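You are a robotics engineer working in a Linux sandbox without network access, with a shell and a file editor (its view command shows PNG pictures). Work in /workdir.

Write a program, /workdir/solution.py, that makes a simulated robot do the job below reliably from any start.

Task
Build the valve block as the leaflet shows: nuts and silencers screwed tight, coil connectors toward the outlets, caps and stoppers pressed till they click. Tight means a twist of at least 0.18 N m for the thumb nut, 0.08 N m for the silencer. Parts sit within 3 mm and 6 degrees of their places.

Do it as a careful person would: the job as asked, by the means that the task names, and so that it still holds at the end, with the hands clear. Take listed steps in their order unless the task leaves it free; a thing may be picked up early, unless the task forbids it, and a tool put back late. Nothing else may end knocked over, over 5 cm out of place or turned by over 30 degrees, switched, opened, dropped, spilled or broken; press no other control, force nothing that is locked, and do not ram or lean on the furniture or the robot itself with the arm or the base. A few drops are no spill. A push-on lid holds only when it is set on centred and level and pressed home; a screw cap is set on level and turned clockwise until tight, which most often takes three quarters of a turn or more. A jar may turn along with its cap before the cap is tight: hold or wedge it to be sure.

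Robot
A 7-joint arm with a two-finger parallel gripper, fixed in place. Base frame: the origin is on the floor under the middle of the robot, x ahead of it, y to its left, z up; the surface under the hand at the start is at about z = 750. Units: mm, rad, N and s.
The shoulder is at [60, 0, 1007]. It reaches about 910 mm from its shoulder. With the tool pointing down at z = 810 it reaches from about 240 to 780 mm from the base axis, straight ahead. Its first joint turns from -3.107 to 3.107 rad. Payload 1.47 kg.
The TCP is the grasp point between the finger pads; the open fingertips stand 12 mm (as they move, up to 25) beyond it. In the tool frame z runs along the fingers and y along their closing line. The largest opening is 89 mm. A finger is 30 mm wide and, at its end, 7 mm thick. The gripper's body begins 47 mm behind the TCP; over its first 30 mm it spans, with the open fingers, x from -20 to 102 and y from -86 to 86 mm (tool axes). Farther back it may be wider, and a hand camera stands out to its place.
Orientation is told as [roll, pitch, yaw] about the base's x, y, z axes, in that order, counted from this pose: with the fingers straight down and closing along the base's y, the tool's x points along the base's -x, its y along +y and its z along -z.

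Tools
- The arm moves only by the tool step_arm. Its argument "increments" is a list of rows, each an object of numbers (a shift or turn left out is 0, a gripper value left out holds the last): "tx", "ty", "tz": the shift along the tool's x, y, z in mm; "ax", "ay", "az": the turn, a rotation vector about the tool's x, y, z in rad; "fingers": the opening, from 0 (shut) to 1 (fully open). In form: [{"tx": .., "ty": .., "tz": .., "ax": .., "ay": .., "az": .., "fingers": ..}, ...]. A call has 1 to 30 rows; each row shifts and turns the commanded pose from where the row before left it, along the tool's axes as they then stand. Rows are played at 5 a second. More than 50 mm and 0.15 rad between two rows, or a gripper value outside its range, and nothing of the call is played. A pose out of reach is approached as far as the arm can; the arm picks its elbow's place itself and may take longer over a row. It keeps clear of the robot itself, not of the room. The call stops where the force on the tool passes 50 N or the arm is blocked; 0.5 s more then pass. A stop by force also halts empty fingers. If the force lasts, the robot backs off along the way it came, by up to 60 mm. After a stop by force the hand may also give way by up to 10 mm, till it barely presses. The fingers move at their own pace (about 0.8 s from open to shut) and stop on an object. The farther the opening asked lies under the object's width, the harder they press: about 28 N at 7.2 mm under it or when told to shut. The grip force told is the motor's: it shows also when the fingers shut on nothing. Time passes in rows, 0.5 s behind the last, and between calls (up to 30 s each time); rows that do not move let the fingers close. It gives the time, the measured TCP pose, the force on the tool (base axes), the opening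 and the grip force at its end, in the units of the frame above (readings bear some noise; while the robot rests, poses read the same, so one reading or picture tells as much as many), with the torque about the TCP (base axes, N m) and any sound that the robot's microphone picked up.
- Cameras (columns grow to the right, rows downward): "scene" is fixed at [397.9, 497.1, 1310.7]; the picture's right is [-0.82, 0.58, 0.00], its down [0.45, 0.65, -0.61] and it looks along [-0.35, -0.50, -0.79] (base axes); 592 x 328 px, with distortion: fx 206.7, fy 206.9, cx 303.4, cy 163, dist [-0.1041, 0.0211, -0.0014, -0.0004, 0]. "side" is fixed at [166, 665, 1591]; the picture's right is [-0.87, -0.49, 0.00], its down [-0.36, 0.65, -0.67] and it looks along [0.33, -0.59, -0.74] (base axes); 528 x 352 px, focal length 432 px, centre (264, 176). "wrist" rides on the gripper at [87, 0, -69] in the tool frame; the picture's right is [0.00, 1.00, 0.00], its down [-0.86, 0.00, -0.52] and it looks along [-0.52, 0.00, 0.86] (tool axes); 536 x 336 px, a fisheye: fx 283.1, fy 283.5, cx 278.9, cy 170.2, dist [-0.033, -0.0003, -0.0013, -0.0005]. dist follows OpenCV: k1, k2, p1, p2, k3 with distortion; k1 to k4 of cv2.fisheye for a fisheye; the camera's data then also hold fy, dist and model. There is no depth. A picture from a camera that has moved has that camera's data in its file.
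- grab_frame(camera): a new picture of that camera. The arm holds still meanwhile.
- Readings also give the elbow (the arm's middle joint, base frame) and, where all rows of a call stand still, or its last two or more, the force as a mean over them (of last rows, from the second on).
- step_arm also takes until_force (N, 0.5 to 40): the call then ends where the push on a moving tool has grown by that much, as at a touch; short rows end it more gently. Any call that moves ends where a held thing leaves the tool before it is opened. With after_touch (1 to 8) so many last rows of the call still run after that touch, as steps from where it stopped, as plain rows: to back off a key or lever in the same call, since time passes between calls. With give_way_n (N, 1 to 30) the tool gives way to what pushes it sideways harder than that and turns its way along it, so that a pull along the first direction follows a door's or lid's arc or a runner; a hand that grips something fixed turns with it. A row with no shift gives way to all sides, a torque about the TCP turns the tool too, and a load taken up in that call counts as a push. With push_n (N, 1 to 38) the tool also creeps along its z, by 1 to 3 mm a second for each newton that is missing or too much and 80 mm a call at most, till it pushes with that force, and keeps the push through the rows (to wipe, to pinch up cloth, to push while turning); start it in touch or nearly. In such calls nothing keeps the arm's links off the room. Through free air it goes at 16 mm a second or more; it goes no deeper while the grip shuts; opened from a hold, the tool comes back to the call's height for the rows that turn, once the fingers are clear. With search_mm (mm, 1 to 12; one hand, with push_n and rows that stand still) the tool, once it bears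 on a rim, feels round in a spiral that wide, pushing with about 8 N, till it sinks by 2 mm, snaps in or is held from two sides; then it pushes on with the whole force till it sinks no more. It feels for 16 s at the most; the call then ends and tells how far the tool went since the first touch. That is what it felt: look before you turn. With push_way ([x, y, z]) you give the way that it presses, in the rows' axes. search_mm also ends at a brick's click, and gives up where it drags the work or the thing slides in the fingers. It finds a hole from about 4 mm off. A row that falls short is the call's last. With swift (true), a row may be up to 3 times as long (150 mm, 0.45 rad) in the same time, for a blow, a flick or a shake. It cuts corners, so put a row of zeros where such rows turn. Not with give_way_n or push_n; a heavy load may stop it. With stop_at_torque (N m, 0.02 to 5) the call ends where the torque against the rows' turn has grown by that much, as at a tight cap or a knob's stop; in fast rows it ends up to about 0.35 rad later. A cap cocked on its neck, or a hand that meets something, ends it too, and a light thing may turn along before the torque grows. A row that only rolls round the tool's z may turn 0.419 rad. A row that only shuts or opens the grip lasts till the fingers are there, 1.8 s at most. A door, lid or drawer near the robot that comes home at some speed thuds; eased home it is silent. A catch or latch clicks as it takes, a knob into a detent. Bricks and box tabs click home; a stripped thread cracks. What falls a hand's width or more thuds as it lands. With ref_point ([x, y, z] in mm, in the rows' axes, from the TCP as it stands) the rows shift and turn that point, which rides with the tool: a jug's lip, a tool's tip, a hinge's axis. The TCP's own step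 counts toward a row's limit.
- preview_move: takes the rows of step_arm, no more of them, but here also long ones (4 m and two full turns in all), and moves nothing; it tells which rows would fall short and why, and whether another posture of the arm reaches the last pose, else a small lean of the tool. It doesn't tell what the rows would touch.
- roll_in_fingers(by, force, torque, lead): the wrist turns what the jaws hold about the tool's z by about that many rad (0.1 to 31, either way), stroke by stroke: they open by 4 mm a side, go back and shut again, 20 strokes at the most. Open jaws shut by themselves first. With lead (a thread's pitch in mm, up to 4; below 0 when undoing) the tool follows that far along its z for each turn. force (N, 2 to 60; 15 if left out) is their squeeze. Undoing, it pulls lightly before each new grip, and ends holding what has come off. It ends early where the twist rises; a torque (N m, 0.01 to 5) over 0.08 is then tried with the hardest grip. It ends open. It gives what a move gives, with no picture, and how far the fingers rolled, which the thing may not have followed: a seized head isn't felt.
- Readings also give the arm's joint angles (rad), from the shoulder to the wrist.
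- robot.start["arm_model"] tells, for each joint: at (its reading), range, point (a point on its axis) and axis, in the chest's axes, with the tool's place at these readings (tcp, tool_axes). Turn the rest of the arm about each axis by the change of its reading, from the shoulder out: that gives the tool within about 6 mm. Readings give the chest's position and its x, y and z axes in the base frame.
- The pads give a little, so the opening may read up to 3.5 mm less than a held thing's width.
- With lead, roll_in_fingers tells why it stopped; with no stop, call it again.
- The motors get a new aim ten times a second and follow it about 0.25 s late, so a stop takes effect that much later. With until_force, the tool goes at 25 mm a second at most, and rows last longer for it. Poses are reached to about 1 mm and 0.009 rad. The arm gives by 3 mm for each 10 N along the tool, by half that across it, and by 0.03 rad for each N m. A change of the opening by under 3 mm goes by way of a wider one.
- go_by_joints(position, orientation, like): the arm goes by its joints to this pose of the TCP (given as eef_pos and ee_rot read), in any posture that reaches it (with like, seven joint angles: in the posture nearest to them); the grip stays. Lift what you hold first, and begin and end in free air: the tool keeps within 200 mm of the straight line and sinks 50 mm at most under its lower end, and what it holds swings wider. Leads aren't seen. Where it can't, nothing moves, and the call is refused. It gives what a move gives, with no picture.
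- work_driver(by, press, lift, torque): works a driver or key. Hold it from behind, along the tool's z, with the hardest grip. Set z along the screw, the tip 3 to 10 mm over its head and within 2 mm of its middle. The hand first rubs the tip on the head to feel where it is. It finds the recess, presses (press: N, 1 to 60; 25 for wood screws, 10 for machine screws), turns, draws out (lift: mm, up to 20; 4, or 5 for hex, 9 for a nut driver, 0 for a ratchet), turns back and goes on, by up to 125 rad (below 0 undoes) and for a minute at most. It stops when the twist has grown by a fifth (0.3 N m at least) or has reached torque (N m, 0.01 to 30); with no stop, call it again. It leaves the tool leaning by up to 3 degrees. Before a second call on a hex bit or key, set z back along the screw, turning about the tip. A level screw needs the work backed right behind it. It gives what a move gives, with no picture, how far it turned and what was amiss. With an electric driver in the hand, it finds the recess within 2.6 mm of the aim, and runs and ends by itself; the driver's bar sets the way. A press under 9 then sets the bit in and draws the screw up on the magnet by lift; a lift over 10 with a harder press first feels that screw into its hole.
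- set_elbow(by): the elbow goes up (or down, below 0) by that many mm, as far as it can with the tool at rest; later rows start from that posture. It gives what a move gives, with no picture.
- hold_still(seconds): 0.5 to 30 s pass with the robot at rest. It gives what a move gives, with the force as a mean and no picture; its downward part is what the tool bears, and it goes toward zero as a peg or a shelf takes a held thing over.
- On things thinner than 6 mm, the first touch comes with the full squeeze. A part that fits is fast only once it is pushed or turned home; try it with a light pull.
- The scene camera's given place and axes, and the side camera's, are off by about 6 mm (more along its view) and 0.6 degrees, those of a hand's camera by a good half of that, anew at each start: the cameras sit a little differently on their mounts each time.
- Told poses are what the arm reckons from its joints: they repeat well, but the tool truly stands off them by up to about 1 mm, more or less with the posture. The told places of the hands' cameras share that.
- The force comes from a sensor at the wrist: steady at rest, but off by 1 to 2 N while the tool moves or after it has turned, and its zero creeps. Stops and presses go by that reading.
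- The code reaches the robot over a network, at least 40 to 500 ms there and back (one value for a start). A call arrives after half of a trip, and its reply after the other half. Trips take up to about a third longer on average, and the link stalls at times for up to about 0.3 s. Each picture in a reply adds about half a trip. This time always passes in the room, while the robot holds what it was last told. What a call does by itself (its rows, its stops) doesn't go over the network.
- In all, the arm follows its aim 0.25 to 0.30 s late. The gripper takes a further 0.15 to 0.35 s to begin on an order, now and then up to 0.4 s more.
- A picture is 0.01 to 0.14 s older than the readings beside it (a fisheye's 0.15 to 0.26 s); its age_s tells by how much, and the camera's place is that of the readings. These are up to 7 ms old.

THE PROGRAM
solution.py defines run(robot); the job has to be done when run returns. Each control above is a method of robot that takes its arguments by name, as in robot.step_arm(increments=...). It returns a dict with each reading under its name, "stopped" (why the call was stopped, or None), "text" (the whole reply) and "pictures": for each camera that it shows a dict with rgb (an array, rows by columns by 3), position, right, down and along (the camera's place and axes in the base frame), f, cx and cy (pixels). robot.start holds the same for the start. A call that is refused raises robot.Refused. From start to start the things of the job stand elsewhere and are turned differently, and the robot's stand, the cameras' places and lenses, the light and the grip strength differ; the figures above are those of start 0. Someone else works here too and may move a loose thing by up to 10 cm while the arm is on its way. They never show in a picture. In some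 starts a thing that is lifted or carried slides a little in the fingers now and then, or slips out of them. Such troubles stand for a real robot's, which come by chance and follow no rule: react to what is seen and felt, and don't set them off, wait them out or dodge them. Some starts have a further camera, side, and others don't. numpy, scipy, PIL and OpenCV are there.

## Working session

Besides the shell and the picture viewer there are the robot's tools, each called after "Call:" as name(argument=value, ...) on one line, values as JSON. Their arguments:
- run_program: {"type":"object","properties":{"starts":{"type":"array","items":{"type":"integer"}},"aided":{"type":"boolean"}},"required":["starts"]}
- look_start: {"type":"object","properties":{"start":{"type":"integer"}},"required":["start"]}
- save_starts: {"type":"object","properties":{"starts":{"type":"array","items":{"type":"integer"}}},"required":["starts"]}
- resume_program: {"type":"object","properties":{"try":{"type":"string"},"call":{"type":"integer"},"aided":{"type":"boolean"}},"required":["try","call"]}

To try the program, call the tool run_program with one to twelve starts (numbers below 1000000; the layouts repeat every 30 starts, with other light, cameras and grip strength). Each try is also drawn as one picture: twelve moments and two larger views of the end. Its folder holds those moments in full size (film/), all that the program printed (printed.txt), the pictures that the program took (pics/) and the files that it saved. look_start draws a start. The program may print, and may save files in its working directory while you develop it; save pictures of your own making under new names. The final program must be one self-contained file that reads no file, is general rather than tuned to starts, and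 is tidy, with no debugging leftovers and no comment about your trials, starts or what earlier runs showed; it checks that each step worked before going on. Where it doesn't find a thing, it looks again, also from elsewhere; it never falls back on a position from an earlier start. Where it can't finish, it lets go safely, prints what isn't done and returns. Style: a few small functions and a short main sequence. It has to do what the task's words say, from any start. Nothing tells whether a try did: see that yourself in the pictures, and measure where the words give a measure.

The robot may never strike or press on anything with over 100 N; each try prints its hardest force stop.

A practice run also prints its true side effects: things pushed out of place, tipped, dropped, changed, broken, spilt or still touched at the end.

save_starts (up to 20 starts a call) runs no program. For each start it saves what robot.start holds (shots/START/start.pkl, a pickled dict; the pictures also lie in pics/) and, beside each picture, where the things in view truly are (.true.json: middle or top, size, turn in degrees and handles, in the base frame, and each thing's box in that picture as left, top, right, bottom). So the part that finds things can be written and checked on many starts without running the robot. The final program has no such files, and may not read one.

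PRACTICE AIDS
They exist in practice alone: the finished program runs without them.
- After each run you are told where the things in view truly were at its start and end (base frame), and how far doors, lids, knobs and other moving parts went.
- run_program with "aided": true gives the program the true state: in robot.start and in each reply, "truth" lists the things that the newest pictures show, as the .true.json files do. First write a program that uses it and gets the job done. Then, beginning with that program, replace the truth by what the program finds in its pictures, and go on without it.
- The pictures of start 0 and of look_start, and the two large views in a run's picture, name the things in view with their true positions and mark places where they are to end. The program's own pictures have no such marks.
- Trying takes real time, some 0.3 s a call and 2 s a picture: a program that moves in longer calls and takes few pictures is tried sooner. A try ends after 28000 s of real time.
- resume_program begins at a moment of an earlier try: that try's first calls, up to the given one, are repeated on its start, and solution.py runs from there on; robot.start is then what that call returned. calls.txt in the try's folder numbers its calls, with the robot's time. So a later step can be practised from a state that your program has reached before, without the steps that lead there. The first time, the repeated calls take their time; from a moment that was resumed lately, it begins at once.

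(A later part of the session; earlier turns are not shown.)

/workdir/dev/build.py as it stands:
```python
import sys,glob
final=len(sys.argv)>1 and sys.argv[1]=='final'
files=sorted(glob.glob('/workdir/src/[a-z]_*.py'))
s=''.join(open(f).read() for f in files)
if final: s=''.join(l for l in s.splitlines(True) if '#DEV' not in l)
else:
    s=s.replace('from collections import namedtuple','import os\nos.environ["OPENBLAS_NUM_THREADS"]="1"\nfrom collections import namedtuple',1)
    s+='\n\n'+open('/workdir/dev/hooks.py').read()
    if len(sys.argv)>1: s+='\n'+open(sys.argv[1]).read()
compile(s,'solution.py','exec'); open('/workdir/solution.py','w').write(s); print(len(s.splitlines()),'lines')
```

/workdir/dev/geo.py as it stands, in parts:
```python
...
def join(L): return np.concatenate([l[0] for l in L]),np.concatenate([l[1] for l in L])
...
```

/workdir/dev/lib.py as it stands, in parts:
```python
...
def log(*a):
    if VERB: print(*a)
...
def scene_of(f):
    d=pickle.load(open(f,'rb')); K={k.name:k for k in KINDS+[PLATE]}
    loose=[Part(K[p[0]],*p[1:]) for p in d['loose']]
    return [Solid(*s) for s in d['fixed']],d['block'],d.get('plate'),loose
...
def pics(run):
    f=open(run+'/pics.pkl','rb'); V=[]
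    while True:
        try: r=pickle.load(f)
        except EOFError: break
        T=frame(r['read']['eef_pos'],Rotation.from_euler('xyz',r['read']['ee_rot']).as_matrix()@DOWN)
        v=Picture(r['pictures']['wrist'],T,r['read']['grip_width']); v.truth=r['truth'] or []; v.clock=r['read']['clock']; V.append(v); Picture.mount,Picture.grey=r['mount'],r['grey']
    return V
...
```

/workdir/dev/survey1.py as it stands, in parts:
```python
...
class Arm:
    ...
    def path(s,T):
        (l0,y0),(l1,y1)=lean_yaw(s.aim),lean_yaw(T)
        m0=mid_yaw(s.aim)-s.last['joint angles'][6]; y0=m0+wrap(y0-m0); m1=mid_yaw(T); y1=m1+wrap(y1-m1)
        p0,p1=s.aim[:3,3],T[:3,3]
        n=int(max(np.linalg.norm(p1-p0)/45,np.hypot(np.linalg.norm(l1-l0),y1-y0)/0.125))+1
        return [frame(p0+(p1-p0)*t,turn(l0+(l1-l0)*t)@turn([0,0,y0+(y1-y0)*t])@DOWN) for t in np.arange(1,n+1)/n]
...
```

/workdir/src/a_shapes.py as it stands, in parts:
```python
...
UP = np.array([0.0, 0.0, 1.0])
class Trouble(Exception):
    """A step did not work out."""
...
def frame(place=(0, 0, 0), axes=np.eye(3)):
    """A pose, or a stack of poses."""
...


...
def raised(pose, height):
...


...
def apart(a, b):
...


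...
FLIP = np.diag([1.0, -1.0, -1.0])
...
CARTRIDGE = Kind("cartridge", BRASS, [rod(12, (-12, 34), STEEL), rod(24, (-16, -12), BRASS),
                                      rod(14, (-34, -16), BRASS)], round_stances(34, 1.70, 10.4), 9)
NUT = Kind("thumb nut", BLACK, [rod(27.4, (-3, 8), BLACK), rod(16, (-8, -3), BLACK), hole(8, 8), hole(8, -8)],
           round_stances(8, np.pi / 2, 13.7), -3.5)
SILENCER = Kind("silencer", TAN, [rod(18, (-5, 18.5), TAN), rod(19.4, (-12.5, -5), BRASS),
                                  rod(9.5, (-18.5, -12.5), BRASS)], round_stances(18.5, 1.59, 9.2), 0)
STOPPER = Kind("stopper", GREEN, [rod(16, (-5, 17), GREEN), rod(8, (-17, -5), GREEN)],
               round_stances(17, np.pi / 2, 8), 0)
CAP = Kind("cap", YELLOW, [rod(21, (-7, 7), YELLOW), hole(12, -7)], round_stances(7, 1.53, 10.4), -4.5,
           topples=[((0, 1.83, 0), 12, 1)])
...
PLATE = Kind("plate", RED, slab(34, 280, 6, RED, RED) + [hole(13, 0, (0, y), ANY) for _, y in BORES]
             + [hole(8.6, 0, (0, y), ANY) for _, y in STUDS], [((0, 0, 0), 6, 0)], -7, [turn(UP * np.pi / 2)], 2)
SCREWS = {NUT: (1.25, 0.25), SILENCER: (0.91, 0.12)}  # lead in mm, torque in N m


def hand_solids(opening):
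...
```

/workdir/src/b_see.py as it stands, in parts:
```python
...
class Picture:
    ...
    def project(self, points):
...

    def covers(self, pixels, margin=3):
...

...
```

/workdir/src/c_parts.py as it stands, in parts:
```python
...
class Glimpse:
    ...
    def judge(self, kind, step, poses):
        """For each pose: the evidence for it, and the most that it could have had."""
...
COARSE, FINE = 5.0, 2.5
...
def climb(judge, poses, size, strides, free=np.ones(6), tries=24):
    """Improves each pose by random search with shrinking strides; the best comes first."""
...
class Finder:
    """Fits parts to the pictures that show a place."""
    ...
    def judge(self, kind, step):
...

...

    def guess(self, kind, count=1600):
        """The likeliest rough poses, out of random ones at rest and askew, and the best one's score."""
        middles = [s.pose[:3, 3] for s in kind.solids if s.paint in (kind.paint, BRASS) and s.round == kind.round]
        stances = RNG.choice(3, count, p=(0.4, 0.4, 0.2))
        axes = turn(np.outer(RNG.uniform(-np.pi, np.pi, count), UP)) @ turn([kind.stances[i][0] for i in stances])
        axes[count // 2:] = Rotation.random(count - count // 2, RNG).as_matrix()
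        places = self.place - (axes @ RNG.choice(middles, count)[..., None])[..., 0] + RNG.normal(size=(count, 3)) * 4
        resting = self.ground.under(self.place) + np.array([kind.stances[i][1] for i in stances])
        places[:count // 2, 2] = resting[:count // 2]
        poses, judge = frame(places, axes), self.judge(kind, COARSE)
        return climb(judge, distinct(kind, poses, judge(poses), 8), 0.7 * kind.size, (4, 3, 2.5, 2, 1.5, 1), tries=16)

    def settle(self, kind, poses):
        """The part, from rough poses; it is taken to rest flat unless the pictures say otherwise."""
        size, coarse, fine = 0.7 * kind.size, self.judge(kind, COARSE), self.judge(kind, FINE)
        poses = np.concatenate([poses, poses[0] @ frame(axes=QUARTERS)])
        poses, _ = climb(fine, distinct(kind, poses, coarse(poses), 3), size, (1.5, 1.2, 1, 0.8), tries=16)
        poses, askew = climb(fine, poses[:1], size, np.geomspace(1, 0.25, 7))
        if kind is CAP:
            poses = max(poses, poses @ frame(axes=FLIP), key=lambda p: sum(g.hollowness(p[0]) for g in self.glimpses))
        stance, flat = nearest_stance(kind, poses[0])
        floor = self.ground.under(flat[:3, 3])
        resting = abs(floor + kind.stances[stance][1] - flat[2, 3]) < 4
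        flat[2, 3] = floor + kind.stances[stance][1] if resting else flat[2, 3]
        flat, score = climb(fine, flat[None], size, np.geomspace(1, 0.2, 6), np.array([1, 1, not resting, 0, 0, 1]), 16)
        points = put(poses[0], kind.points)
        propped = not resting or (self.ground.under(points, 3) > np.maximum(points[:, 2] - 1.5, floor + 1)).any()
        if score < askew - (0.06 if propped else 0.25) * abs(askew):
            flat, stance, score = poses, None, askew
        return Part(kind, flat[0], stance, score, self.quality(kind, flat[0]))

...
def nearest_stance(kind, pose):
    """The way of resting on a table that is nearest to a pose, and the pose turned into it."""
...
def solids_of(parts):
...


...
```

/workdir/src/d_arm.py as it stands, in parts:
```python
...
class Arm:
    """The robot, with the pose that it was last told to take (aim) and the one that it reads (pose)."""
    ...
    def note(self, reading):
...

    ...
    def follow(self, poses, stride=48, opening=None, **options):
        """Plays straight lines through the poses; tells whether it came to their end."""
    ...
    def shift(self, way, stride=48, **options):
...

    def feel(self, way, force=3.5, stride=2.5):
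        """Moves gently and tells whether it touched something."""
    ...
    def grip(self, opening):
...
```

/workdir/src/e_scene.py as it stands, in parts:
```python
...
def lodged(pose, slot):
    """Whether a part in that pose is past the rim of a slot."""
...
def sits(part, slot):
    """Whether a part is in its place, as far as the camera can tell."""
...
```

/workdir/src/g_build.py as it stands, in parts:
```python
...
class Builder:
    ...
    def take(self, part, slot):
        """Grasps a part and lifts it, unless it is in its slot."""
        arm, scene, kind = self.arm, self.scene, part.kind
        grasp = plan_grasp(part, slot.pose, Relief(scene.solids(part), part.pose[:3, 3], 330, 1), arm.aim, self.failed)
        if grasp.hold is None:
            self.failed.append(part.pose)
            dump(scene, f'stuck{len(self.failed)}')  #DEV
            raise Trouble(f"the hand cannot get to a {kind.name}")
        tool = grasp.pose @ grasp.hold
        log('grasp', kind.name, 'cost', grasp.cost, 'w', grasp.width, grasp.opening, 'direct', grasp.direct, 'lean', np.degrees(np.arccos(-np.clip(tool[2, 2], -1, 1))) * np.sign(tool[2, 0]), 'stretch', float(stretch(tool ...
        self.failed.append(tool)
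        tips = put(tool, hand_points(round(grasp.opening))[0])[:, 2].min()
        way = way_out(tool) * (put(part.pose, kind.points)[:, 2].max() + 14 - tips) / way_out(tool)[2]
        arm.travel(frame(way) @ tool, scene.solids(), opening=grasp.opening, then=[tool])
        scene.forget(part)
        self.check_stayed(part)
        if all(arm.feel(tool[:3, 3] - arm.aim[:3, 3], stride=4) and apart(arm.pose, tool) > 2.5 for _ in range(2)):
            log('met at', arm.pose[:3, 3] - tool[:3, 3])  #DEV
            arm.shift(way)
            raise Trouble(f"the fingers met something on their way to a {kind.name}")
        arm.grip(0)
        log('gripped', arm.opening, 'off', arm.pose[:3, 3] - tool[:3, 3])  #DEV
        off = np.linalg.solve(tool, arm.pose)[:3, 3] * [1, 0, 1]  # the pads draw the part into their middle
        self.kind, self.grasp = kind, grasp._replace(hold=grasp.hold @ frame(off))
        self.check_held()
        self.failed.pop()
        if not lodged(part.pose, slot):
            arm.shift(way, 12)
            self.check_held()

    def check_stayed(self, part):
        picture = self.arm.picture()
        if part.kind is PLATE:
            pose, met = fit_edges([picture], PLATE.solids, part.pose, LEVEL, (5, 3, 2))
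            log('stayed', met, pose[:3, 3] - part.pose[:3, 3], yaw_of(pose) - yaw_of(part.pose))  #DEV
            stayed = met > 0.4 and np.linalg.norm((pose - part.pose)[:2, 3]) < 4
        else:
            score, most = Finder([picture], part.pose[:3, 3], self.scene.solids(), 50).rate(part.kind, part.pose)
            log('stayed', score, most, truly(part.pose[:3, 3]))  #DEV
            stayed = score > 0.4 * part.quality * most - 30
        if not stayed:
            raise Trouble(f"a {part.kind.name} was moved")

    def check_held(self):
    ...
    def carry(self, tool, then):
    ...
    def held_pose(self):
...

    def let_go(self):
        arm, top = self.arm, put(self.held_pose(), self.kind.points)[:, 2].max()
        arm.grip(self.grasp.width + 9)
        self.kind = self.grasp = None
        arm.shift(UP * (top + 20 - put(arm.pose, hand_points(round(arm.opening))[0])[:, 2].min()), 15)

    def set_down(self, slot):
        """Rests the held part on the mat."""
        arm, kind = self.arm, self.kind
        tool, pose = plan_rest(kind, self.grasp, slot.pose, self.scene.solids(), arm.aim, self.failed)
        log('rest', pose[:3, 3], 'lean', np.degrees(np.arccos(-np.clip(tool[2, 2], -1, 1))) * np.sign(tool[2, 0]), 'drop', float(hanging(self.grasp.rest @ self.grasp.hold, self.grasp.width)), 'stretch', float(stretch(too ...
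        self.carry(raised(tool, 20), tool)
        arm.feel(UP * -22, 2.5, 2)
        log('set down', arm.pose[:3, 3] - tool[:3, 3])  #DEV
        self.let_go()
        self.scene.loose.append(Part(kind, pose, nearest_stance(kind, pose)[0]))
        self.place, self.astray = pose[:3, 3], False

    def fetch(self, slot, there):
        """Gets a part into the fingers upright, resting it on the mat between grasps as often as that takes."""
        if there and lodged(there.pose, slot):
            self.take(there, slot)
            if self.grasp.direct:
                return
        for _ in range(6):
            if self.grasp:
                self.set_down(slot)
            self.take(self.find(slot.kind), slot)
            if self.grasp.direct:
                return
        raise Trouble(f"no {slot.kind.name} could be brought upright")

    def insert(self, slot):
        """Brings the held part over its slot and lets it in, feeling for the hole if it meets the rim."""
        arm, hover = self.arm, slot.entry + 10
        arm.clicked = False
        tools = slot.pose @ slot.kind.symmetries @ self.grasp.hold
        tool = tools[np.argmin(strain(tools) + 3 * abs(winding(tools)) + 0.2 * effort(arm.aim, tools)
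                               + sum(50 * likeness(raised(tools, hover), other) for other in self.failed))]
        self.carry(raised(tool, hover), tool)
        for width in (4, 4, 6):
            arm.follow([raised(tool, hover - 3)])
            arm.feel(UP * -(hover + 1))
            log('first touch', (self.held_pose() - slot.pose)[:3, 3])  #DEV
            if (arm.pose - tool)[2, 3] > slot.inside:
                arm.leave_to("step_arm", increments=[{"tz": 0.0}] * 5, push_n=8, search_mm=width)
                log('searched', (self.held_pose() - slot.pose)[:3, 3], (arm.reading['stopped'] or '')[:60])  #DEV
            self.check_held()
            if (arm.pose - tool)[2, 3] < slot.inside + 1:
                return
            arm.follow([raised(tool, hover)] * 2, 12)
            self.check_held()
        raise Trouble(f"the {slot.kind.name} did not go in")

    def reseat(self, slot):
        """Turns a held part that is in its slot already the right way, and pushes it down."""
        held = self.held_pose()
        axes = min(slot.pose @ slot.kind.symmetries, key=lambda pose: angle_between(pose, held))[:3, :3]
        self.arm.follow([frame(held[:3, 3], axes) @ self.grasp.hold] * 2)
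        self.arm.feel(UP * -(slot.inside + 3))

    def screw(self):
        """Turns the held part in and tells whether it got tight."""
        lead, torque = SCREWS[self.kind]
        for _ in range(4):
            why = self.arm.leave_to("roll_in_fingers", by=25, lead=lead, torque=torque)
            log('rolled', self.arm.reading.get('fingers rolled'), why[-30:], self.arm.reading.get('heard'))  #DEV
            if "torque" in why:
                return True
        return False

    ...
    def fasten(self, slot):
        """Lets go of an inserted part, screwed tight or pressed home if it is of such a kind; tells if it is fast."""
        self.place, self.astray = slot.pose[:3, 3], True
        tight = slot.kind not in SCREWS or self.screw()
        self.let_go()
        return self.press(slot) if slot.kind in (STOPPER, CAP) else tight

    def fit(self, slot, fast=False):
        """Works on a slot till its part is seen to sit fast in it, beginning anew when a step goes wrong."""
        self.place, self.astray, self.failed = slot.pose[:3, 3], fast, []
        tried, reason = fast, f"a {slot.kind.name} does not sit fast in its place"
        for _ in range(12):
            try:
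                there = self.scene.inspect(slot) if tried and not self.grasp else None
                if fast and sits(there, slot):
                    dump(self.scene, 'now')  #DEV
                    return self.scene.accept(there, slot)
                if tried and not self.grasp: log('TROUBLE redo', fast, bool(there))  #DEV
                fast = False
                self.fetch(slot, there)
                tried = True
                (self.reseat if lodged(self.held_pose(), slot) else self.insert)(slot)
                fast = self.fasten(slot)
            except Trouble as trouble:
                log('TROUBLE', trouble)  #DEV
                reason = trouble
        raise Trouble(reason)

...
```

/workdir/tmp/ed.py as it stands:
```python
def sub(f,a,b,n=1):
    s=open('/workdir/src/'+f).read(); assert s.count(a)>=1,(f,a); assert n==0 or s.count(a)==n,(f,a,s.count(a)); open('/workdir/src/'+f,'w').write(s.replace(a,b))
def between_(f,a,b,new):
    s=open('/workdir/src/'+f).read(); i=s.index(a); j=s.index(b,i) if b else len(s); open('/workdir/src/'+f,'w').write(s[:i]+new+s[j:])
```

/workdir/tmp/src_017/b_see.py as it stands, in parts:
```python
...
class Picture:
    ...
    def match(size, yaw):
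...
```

```bash
cd /workdir; for s in 130 131 140 151 154 156 158 162 163 168; do grep -v picture runs/019_start$s/log.txt | grep -B1 -E "^\[[0-9]+\] rolled" | grep -v "^--" | python3 -c "
import sys,re
out=[]
for l in sys.stdin:
    if l.startswith('   .'):
        m=re.match(r'   \. \[(.*?)\] \[(.*?)\]',l); rot=[float(x) for x in m[2].split(',')]; tilt=(rot[0]**2+rot[1]**2)**.5; z=m[1].split(',')[2]
    else:
        w=l.split(); out.append(f'{float(w[2]):.0f}({tilt:.2f},{z.strip()})'+('T' if 'torque' in l else ''))
print($s,' '.join(out))"; done; grep -h "^\[[0-9]*\] rolled" runs/019_start136/log.txt | cut -c1-90 | sed 's/^\[[0-9]*\] rolled [-0-9.]* //' | sort | uniq -c;  grep -h -m3 -E "shut on nothing|hold nothing" runs/019_start136/log.txt | cut -c1-420
```

```text
130 18(0.01,824.0) 15(0.01,821.6)T 19(0.00,824.3) 15(0.01,822.3)T 18(0.00,821.3)T 18(0.00,820.2)T
131 19(0.01,825.0) 16(0.01,823.5) 0(0.02,823.4)T 18(0.01,824.7) 15(0.01,821.7)T 18(0.01,820.7)T 18(0.01,820.1)T
140 19(0.02,824.6) 15(0.01,822.0)T 19(0.01,824.0) 15(0.01,821.4)T 18(0.01,820.0)T 18(0.01,819.4) 0(0.00,819.2)T
151 19(0.02,824.1) 16(0.01,820.3) 0(0.02,820.1)T 19(0.01,823.9) 15(0.01,821.2)T 18(0.01,819.8) 1(0.01,819.8)T 18(0.01,819.7) 0(0.00,819.6)T
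154 19(0.02,825.5) 16(0.00,822.4) 0(0.01,822.5)T 19(0.01,823.9) 15(0.01,820.6)T 18(0.01,820.5)T 18(0.01,819.3) 0(0.00,819.1)T
156 19(0.01,824.5) 16(0.01,822.4) 0(0.00,822.8)T 19(0.01,823.7) 15(0.02,822.6)T 18(0.02,819.4)T 18(0.01,820.0) 0(0.00,819.8)T
158 19(0.01,825.1) 16(0.01,823.0) 0(0.02,822.7)T 19(0.01,825.2) 15(0.01,823.0)T 18(0.01,819.1)T 18(0.01,820.6)T
162 19(0.01,824.9) 15(0.02,821.9)T 19(0.01,821.4) 15(0.01,819.0)T 18(0.01,819.6) 1(0.01,819.5)T 18(0.01,821.2)T
163 19(0.01,822.5) 16(0.01,818.4) 0(0.01,818.8)T 19(0.01,825.1) 15(0.01,822.2)T 18(0.01,818.9) 0(0.01,818.7)T 18(0.02,818.6)T
168 19(0.01,825.7) 16(0.01,823.7) 0(0.01,823.8)T 19(0.01,825.9) 15(0.01,823.6)T 18(0.01,820.4)T 18(0.01,819.3) 0(0.01,819.7)T
     35  None
      2 aws are shut, and hold nothing None
      4 d pose is now the measured one None
      7 the grip shut on nothing None
   . [565.1, -25.9, 825.4] [-0.004, 0.002, 2.814] F [0.8, 0.7, -0.4] Tz 0.01 w 16.5 27.7 J [ 0.3  0.3 -0.3  2.1  0.2  0.8  0.2] the grip shut on nothing {'fingers rolled': 3.142, 'strokes': 2}
[767] rolled 3.142 the grip shut on nothing None
   . [563.5, -24.9, 825.0] [0.004, 0.007, 2.885] F [1.2, 0.2, 0.1] Tz 0.0 w 16.5 27.7 J [ 0.2  0.3 -0.2  2.1  0.1  0.7  0.1] the grip shut on nothing {'fingers rolled': 6.283, 'strokes': 3}
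```

```bash
cd /workdir; cat runs/01[679]_*/log.txt | grep "fingers rolled" | sed 's/.*J \[[^]]*\] //; s/{.*//' | sort | uniq -c; grep -h -m2 -i "torque" runs/019_start130/calls.txt | cut -c1-200; cat runs/01[679]_*/log.txt | grep -o "'heard': [^}]*" | sort | uniq -c
```

```text
    128  
      4 the force on the tool passed its limit at 50 N (th 
      7 the grip shut on nothing 
      2 the jaws are shut, and hold nothing 
    111 the twist at the wrist rose to the torque asked fo 
    140 'heard': 'snap'
```

```bash
cd /workdir; cp -r src tmp/src_019; cat > tmp/e1.py <<'E'
exec(open('/workdir/tmp/ed.py').read())
sub('src/c_parts.py','''        resting = abs(floor + kind.stances[stance][1] - flat[2, 3]) < 4
        flat[2, 3] = floor + kind.stances[stance][1] if resting else flat[2, 3]
''','''        resting = abs(floor + kind.stances[stance][1] - flat[2, 3]) < (7 if kind is NUT else 4)
        flat[2, 3] = floor + kind.stances[stance][1] if resting else flat[2, 3]
        if kind is NUT and stance != 1:
            stance, flat = nearest_stance(kind, max(flat, flat @ frame(axes=FLIP), key=self.nut_likeness))
''')
sub('src/c_parts.py','''    def guess(self, kind, count=1600):''','''    def nut_likeness(self, pose):
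        """The evidence for a nut when each picture may shift it by itself; this tells which side is up."""
        return sum(climb(lambda poses: g.judge(NUT, FINE, poses)[0], pose[None], NUT.size, np.geomspace(1.5, 0.2, 8),
                         np.array([1, 1, 0, 0, 0, 0]), 16)[1] for g in self.glimpses)

    def guess(self, kind, count=1600):''')
sub('src/a_shapes.py','''SCREWS = {NUT: (1.25, 0.25), SILENCER: (0.91, 0.12)}  # lead in mm, torque in N m
''','''SCREWS = {NUT: (1.25, 0.25), SILENCER: (0.91, 0.12)}  # lead in mm, torque in N m
SNAPS = (STOPPER, CAP)
''')
g='src/g_build.py'
sub(g,'"""Grasps a part and lifts it, unless it is in its slot."""','"""Grasps a part and lifts it, unless it is in its slot and bears a light pull."""')
sub(g,'''        if not lodged(part.pose, slot):
            arm.shift(way, 12)
            self.check_held()
''','''        caught = lodged(part.pose, slot) and arm.feel(UP * slot.entry, 6, 2)
        if lodged(part.pose, slot): log('pulled', caught, arm.pose[:3, 3] - tool[:3, 3])  #DEV
        arm.follow([tool if caught else frame(way) @ arm.aim], 12)
        self.check_held()
        if caught and not grasp.direct:
            self.let_go()
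            raise Trouble(f"a {kind.name} is stuck")
''')
sub(g,'0.4 * part.quality * most - 30','0.15 * part.quality * most - 30')
sub(g,'''    def let_go(self):''','''    def caught(self, slot):
        """Whether the held part has stayed in its slot."""
        return apart(self.held_pose(), slot.pose) < slot.entry + 6

    def let_go(self):''')
sub(g,'''        self.carry(raised(tool, 20), tool)
        arm.feel(UP * -22, 2.5, 2)''','''        self.carry(raised(tool, 35), tool)
        arm.feel(UP * -37, 2.5, 2)''')
sub(g,'''            self.take(there, slot)
            if self.grasp.direct:
                return
''','''            self.take(there, slot)
            if self.caught(slot):
                return
''')
sub(g,'slot.entry + 10\n','slot.entry + 30\n')
sub(g,'''            arm.follow([raised(tool, hover - 3)])
            arm.feel(UP * -(hover + 1))
''','''            arm.follow([raised(tool, hover - 9), raised(tool, -4)], 2.5, until_force=3.5)
''')
sub(g,'''        """Turns a held part that is in its slot already the right way, and pushes it down."""
        held = self.held_pose()
''','''        """Turns a held part that is caught in its slot the right way, and pushes it down."""
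        held, self.arm.clicked = self.held_pose(), True  # a catch that bears a pull has taken
''')
sub(g,'''            if "torque" in why:
                return True
        return False''','''            if why:
                return "torque" in why
        return False''')
sub(g,'slot.kind in (STOPPER, CAP) else','slot.kind in SNAPS else')
sub(g,'if fast and sits(there, slot):','if sits(there, slot) and (fast or slot.kind not in (*SCREWS, *SNAPS)):')
sub(g,'(self.reseat if lodged(self.held_pose(), slot) else self.insert)(slot)','(self.reseat if self.caught(slot) else self.insert)(slot)')
E
python3 tmp/e1.py && cat > tmp/n3.py <<'E'
exec(open('/workdir/dev/lib.py').read())
import re,collections
C=collections.Counter()
for run in [r for r in sorted(glob.glob('runs/01[79]_*')) if os.path.exists(r+'/s0.pkl')]:
  V=None
  for l in open(run+'/log.txt'):
    m=re.match(r'\[(\d+)\] refit thumb nut \[(.*?)\].* st (\S+) q (\S+)',l)
    if not m or float(m[4])<0.25: continue
    if V is None: V=pics(run); fixed,block,_,loose=scene_of(run+'/s0.pkl')
    t,at=int(m[1]),np.array(m[2].split(),float)
    P=[v for v in V if t-14<v.clock<=t+0.6 and v.covers(v.project(at),8)][-2:]
    others=solids_of([p for p in loose if np.linalg.norm(p.pose[:3,3]-at)>20 and p.kind not in (CARTRIDGE,PLATE)])
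    F=Finder(P,at,fixed+others)
    for k in range(2):
        p=F.settle(NUT,F.guess(NUT)[0]); C[p.stance]+=1
        if p.stance!=0 or abs(p.pose[:3,3]-at).max()>1.5: print(run,t,m[3],'->',p.stance,p.pose[:3,3]-at,round(p.quality,2))
print(C)
E
python3 tmp/n3.py
```

```text
Traceback (most recent call last):
  File "/workdir/tmp/e1.py", line 2, in <module>
    sub('src/c_parts.py','''        resting = abs(floor + kind.stances[stance][1] - flat[2, 3]) < 4
    ~~~^^^^^^^^^^^^^^^^^^^^^^^^^^^^^^^^^^^^^^^^^^^^^^^^^^^^^^^^^^^^^^^^^^^^^^^^^^^^^^^^^^^^^^^^^^^^
  File "<string>", line 2, in sub
FileNotFoundError: [Errno 2] No such file or directory: '/workdir/src/src/c_parts.py'
python3.13: can't open file '/workdir/tmp/n3.py': [Errno 2] No such file or directory
```

```bash
cd /workdir; sed -i "s#'src/#'#" tmp/e1.py; python3 tmp/e1.py; cat > tmp/n3.py <<'E'
exec(open('/workdir/dev/lib.py').read())
import re,collections
C=collections.Counter()
for run in [r for r in sorted(glob.glob('runs/01[79]_*')) if os.path.exists(r+'/s0.pkl')]:
  V=None
  for l in open(run+'/log.txt'):
    m=re.match(r'\[(\d+)\] refit thumb nut \[(.*?)\].* st (\S+) q (\S+)',l)
    if not m or float(m[4])<0.25: continue
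    if V is None: V=pics(run); fixed,block,_,loose=scene_of(run+'/s0.pkl')
    t,at=int(m[1]),np.array(m[2].split(),float)
    P=[v for v in V if t-14<v.clock<=t+0.6 and v.covers(v.project(at),8)][-2:]
    others=solids_of([p for p in loose if np.linalg.norm(p.pose[:3,3]-at)>20 and p.kind not in (CARTRIDGE,PLATE)])
    F=Finder(P,at,fixed+others)
    for k in range(2):
        p=F.settle(NUT,F.guess(NUT)[0]); C[p.stance]+=1
        if p.stance!=0 or abs(p.pose[:3,3]-at).max()>1.5: print(run,t,m[3],'->',p.stance,p.pose[:3,3]-at,round(p.quality,2))
print(C)
E
python3 tmp/n3.py
```

```text
runs/019_start136 361 0 -> 2 [-0.02 -0.13  0.  ] 0.5
runs/019_start136 361 0 -> 2 [ 0.   -0.12  0.  ] 0.5
Counter({0: 110, 2: 2})
```

```bash
cd /workdir; grep -n roll_in runs/019_start131/calls.txt; cat > tmp/x_torque.py <<'E'
def run(robot):
    arm = Arm(robot)
    print('start', arm.reading['eef_pos'], arm.reading['ee_rot'], arm.reading['joint angles'][6], arm.opening)
    def rows(r, **k):
        arm.note(robot.step_arm(increments=r, **k)); return arm.reading
    j = arm.reading['joint angles'][6]
    if j > 0.5: rows([{'az': -0.4}] * int((j - 0.1) / 0.4))
    rows([{'tz': 0.0}] * 3)
    arm.grip(0)
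    r = rows([{'tz': 0.0}] * 3); t0, y0 = r['ft_torque'][2], r['joint angles'][6]
    print('gripped', arm.opening, r['grip_force'], t0)
    out = []
    for step in [0.01] * 16 + [0.03] * 12 + [0.08] * 16:
        r = rows([{'az': step}, {'tz': 0.0}])
        out.append(f"{r['joint angles'][6] - y0:.2f}:{r['ft_torque'][2] - t0:.2f}" + (str(r.get('heard')) if r.get('heard') else ''))
    print(' '.join(out))
    arm.grip(40); arm.shift(UP * 60)
E
python3 dev/build.py tmp/x_torque.py
```

```text
187:187 342.5 s roll_in_fingers
188:188 405.0 s roll_in_fingers
189:189 425.6 s roll_in_fingers
216:216 521.3 s roll_in_fingers
217:217 600.5 s roll_in_fingers
244:244 704.1 s roll_in_fingers
271:271 808.5 s roll_in_fingers
1643 lines
```

Call:
resume_program(try="019_start131", call=217, aided=true)

```text
start 131: the program ran to its end; ended at 659 s after 50 calls; force stops 0; side effects: none; picture: runs/020_start131/film.png
truly, at the start (base frame, mm): valve cartridge middle [681.0, 114.0, 784.0], turned 38.0 degrees; solenoid coil middle [757.0, -359.0, 765.0], turned -147.0 degrees; valve cartridge middle [626.0, 389.0, 784.0], turned 8.0 degrees; solenoid coil middle [427.0, -181.0, 765.0], turned -141.0 degrees; valve cartridge middle [371.0, 244.0, 784.0], turned 165.0 degrees; solenoid coil middle [454.0, -391.0, 767.0], turned -95.0 degrees; valve cartridge middle [741.0, 149.0, 784.0], turned -108.0 degrees; solenoid coil middle [459.0, -226.0, 765.0], turned -153.0 degrees; retaining plate middle [677.0, -82.0, 769.0], turned -97.0 degrees; coil cap middle [423.0, -296.0, 757.0], turned -59.0 degrees; coil cap middle [655.0, -471.0, 773.0], turned 27.0 degrees; coil cap middle [439.0, -451.0, 757.0], turned -141.0 degrees; coil cap middle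 [725.0, -260.0, 757.0], turned 112.0 degrees; thumb nut middle [523.0, 248.0, 782.0], turned -172.0 degrees; silencer middle [696.0, 287.0, 768.0], turned 48.0 degrees; test port stopper middle [779.0, 323.0, 767.0], turned 138.0 degrees
truly, at the end (base frame, mm): valve cartridge middle [566.0, -131.0, 798.0], turned -46.0 degrees; solenoid coil middle [757.0, -359.0, 765.0], turned -147.0 degrees; valve cartridge middle [566.0, 31.0, 798.0], turned -52.0 degrees; solenoid coil middle [427.0, -181.0, 765.0], turned -141.0 degrees; valve cartridge middle [566.0, -23.0, 798.0], turned 45.0 degrees; solenoid coil middle [454.0, -391.0, 767.0], turned -95.0 degrees; valve cartridge middle [566.0, -77.0, 798.0], turned -169.0 degrees; solenoid coil middle [459.0, -226.0, 765.0], turned -153.0 degrees; retaining plate middle [567.0, -50.0, 789.0], turned -90.0 degrees; coil cap middle [423.0, -296.0, 757.0], turned -59.0 degrees; coil cap middle [655.0, -471.0, 773.0], turned 27.0 degrees; coil cap middle [439.0, -451.0, 757.0], turned -141.0 degrees; coil cap middle [725.0, -260.0, 757.0], turned 112.0 degrees; thumb nut middle [566.0, 74.0, 800.0], turned 29.0 degrees; silencer middle [696.0, 287.0, 768.0], turned 48.0 degrees; test port stopper middle [779.0, 323.0, 767.0], turned 138.0 degrees
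start [566.1, 74.1, 821.6] [-0.005, 0.0, 1.194] 1.946 42.1
gripped 28.1 27.5 -0.04
0.00:0.28 0.01:0.30 0.03:0.20 0.03:0.33 0.04:0.16 0.04:0.15 0.06:0.25 0.07:0.23 0.08:0.17 0.09:0.26 0.10:0.21 0.11:0.16 0.11:0.27 0.12:0.21 0.13:0.25 0.14:0.18 0.17:0.20 0.20:0.21 0.24:0.19 0.27:0.14 0.30:0.09 0.32:0.18 0.35:0.22 0.38:0.36 0.40:0.29 0.43:0.25 0.46:0.35 0.49:0.34 0.57:0.34 0.64:0.36 0.71:0.35 0.79:0.29 0.87:0.25 0.94:0.28 1.02:0.22 1.10:0.08 1.17:0.35 1.24:0.45 1.32:0.32 1.40:0.32 1.47:0.25 1.55:0.14 1.62:0.15 1.69:0.27
```

Call:
resume_program(try="019_start131", call=244, aided=true)

```text
start 131: the program ran to its end; ended at 762 s after 50 calls; force stops 0; side effects: none; picture: runs/021_start131/film.png
truly, at the start (base frame, mm): valve cartridge middle [681.0, 114.0, 784.0], turned 38.0 degrees; solenoid coil middle [757.0, -359.0, 765.0], turned -147.0 degrees; valve cartridge middle [626.0, 389.0, 784.0], turned 8.0 degrees; solenoid coil middle [427.0, -181.0, 765.0], turned -141.0 degrees; valve cartridge middle [371.0, 244.0, 784.0], turned 165.0 degrees; solenoid coil middle [454.0, -391.0, 767.0], turned -95.0 degrees; valve cartridge middle [741.0, 149.0, 784.0], turned -108.0 degrees; solenoid coil middle [459.0, -226.0, 765.0], turned -153.0 degrees; retaining plate middle [677.0, -82.0, 769.0], turned -97.0 degrees; coil cap middle [423.0, -296.0, 757.0], turned -59.0 degrees; coil cap middle [655.0, -471.0, 773.0], turned 27.0 degrees; coil cap middle [439.0, -451.0, 757.0], turned -141.0 degrees; coil cap middle [725.0, -260.0, 757.0], turned 112.0 degrees; thumb nut middle [523.0, 248.0, 782.0], turned -172.0 degrees; silencer middle [696.0, 287.0, 768.0], turned 48.0 degrees; test port stopper middle [779.0, 323.0, 767.0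], turned 138.0 degrees
truly, at the end (base frame, mm): valve cartridge middle [566.0, -131.0, 798.0], turned -46.0 degrees; solenoid coil middle [757.0, -359.0, 765.0], turned -147.0 degrees; valve cartridge middle [566.0, 31.0, 798.0], turned -52.0 degrees; solenoid coil middle [427.0, -181.0, 765.0], turned -141.0 degrees; valve cartridge middle [566.0, -23.0, 798.0], turned 45.0 degrees; solenoid coil middle [454.0, -391.0, 767.0], turned -95.0 degrees; valve cartridge middle [566.0, -77.0, 798.0], turned -169.0 degrees; solenoid coil middle [459.0, -226.0, 765.0], turned -153.0 degrees; retaining plate middle [567.0, -50.0, 789.0], turned -90.0 degrees; coil cap middle [423.0, -296.0, 757.0], turned -59.0 degrees; coil cap middle [655.0, -471.0, 773.0], turned 27.0 degrees; coil cap middle [439.0, -451.0, 757.0], turned -141.0 degrees; coil cap middle [725.0, -260.0, 757.0], turned 112.0 degrees; thumb nut middle [566.0, 74.0, 800.0], turned 53.0 degrees; silencer middle [518.0, -158.0, 795.0], turned 41.0 degrees; test port stopper middle [779.0, 323.0, 767.0], turned 138.0 degrees
start [517.9, -158.4, 820.6] [0.007, -0.009, 0.646] 1.96 27.6
gripped 17.9 28.0 -0.01
0.01:0.14 0.01:0.16 0.02:0.16 0.04:0.11 0.04:0.14 0.06:0.13 0.06:0.16 0.07:0.16 0.08:0.15 0.10:0.11 0.10:0.15 0.11:0.15 0.12:0.14 0.13:0.13 0.14:0.16 0.15:0.13 0.17:0.19 0.21:0.20 0.23:0.18 0.26:0.22 0.29:0.17 0.32:0.18 0.35:0.15 0.38:0.11 0.41:0.11 0.43:0.11 0.47:0.11 0.49:0.14 0.57:0.17 0.64:0.17 0.72:0.14 0.79:0.08 0.86:0.11 0.94:0.18 1.01:0.18 1.10:0.11 1.17:0.11 1.25:0.12 1.32:0.24 1.40:0.19 1.47:0.14 1.55:0.11 1.63:0.17 1.70:0.24
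```

```bash
cd /workdir; for f in runs/01[79]_*/log.txt; do grep -E "^   \." $f | awk '{for(i=1;i<=NF;i++) if($i=="w" && $(i+1)>11 && $(i+2)>10) {s+=$(i+2);n++}} END{if(n) printf "%.1f ", s/n}'; done; echo; python3 - <<'E'
exec(open('/workdir/dev/lib.py').read())
V=pics('runs/019_start131')
print([(int(v.clock),t['centre'],t['yaw']) for v in V if 700<v.clock<860 for t in v.truth if t['name']=='silencer'][::4])
E
cat > tmp/x_torque.py <<'E'
def run(robot):
    arm = Arm(robot)
    for torque in (0.12, 0.12, 0.16, 0.2, 0.3, 0.6):
        r = robot.roll_in_fingers(by=25, lead=0.91, torque=torque); arm.note(r)
        s = robot.grab_frame(camera='wrist')
        print(torque, r['clock'], r.get('fingers rolled'), r.get('strokes'), r['stopped'], r.get('heard'), r['eef_pos'], [t['yaw'] for t in s['truth'] if t['name'] == 'silencer'])
    arm.aim = arm.pose; arm.shift(UP * 60)
E
python3 dev/build.py tmp/x_torque.py
```

```text
27.9 27.9 21.9 27.9 22.9 24.9 27.9 27.9 27.9 27.9 26.9 20.9 24.9 27.9 27.9 27.9 27.9 27.9 23.9 24.9 27.9 27.9 23.9 
[(706, [518.0, -158.0, 795.0], 48.0), (720, [518.0, -158.0, 795.0], 48.0), (813, [518.0, -158.0, 795.0], 48.0), (832, [518.0, -158.0, 795.0], 48.0)]
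1633 lines
```

Call:
resume_program(try="019_start131", call=244, aided=true)

```text
start 131: the program ran to its end; ended at 859 s after 13 calls; force stops 0; side effects: none; picture: runs/022_start131/film.png
truly, at the start (base frame, mm): valve cartridge middle [681.0, 114.0, 784.0], turned 38.0 degrees; solenoid coil middle [757.0, -359.0, 765.0], turned -147.0 degrees; valve cartridge middle [626.0, 389.0, 784.0], turned 8.0 degrees; solenoid coil middle [427.0, -181.0, 765.0], turned -141.0 degrees; valve cartridge middle [371.0, 244.0, 784.0], turned 165.0 degrees; solenoid coil middle [454.0, -391.0, 767.0], turned -95.0 degrees; valve cartridge middle [741.0, 149.0, 784.0], turned -108.0 degrees; solenoid coil middle [459.0, -226.0, 765.0], turned -153.0 degrees; retaining plate middle [677.0, -82.0, 769.0], turned -97.0 degrees; coil cap middle [423.0, -296.0, 757.0], turned -59.0 degrees; coil cap middle [655.0, -471.0, 773.0], turned 27.0 degrees; coil cap middle [439.0, -451.0, 757.0], turned -141.0 degrees; coil cap middle [725.0, -260.0, 757.0], turned 112.0 degrees; thumb nut middle [523.0, 248.0, 782.0], turned -172.0 degrees; silencer middle [696.0, 287.0, 768.0], turned 48.0 degrees; test port stopper middle [779.0, 323.0, 767.0], turned 138.0 degrees
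truly, at the end (base frame, mm): valve cartridge middle [566.0, -131.0, 798.0], turned -46.0 degrees; solenoid coil middle [757.0, -359.0, 765.0], turned -147.0 degrees; valve cartridge middle [566.0, 31.0, 798.0], turned -52.0 degrees; solenoid coil middle [427.0, -181.0, 765.0], turned -141.0 degrees; valve cartridge middle [566.0, -23.0, 798.0], turned 45.0 degrees; solenoid coil middle [454.0, -391.0, 767.0], turned -95.0 degrees; valve cartridge middle [566.0, -77.0, 798.0], turned -169.0 degrees; solenoid coil middle [459.0, -226.0, 765.0], turned -153.0 degrees; retaining plate middle [567.0, -50.0, 789.0], turned -90.0 degrees; coil cap middle [423.0, -296.0, 757.0], turned -59.0 degrees; coil cap middle [655.0, -471.0, 773.0], turned 27.0 degrees; coil cap middle [439.0, -451.0, 757.0], turned -141.0 degrees; coil cap middle [725.0, -260.0, 757.0], turned 112.0 degrees; thumb nut middle [566.0, 74.0, 800.0], turned 53.0 degrees; silencer middle [518.0, -158.0, 795.0], turned 41.0 degrees; test port stopper middle [779.0, 323.0, 767.0], turned 138.0 degrees
0.12 715.8 0.017 2 the twist at the wrist rose to the torque asked for None [517.9, -158.4, 820.5] [44.0]
0.12 727.9 0.017 2 the twist at the wrist rose to the torque asked for None [518.1, -158.2, 820.5] [43.0]
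0.16 739.7 0.035 2 the twist at the wrist rose to the torque asked for None [517.8, -158.3, 820.6] [41.0]
0.2 753.2 0.384 2 the twist at the wrist rose to the torque asked for None [518.3, -158.2, 820.6] [41.0]
0.3 823.6 16.406 6 None None [517.4, -157.9, 822.7] [41.0]
0.6 857.5 3.368 4 it turns too hard, or the strokes slip, at about 0.23 N m None [517.6, -158.2, 824.2] [41.0]
```

```bash
cd /workdir; for s in 017_start123 017_start129 017_start146 019_start162 019_start168; do echo $s $(grep -E "^\[[0-9]+\] rolled" runs/$s/log.txt | awk '{printf "%.1f%s ", $3, ($0 ~ /torque/ ? "T" : "")}') $(grep -E "^   \." runs/$s/log.txt | awk '{for(i=1;i<=NF;i++) if($i=="w" && $(i+1)>11 && $(i+2)>10) {s+=$(i+2);n++}} END{if(n) printf "%.1f ", s/n}'); done
```

```text
017_start123 19.0 15.7 0.3T 18.9 15.7 0.0T 18.4T 18.4T 21.9
017_start129 19.0 15.7 0.0T 19.0 14.8T 18.2T 18.5 0.0T 22.9
017_start146 19.0 15.7 0.0T 19.0 14.9T 18.2T 18.1T 20.9
019_start162 19.0 14.8T 19.0 14.8T 17.6 1.2T 18.2T 27.9
019_start168 19.0 15.7 0.0T 19.0 15.1T 18.2T 18.5 0.2T 23.9
```

```bash
cd /workdir; cat > tmp/e2.py <<'E'
exec(open('/workdir/tmp/ed.py').read())
g='g_build.py'
sub(g,'''        """Turns the held part in and tells whether it got tight."""
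        lead, torque = SCREWS[self.kind]
        for _ in range(4):
''','''        """Turns the held part in and tells whether it got tight: it has to bear the torque twice."""
        (lead, torque), borne = SCREWS[self.kind], 0
        for _ in range(6):
''')
sub(g,'''            if why:
                return "torque" in why
        return False''','''            borne += "torque" in why
            if borne == 2 or (why and "torque" not in why):
                break
        return borne == 2''')
sub('a_shapes.py','(1.25, 0.25)','(1.25, 0.24)')
E
python3 tmp/e2.py; python3 dev/build.py
```

```text
1626 lines
```

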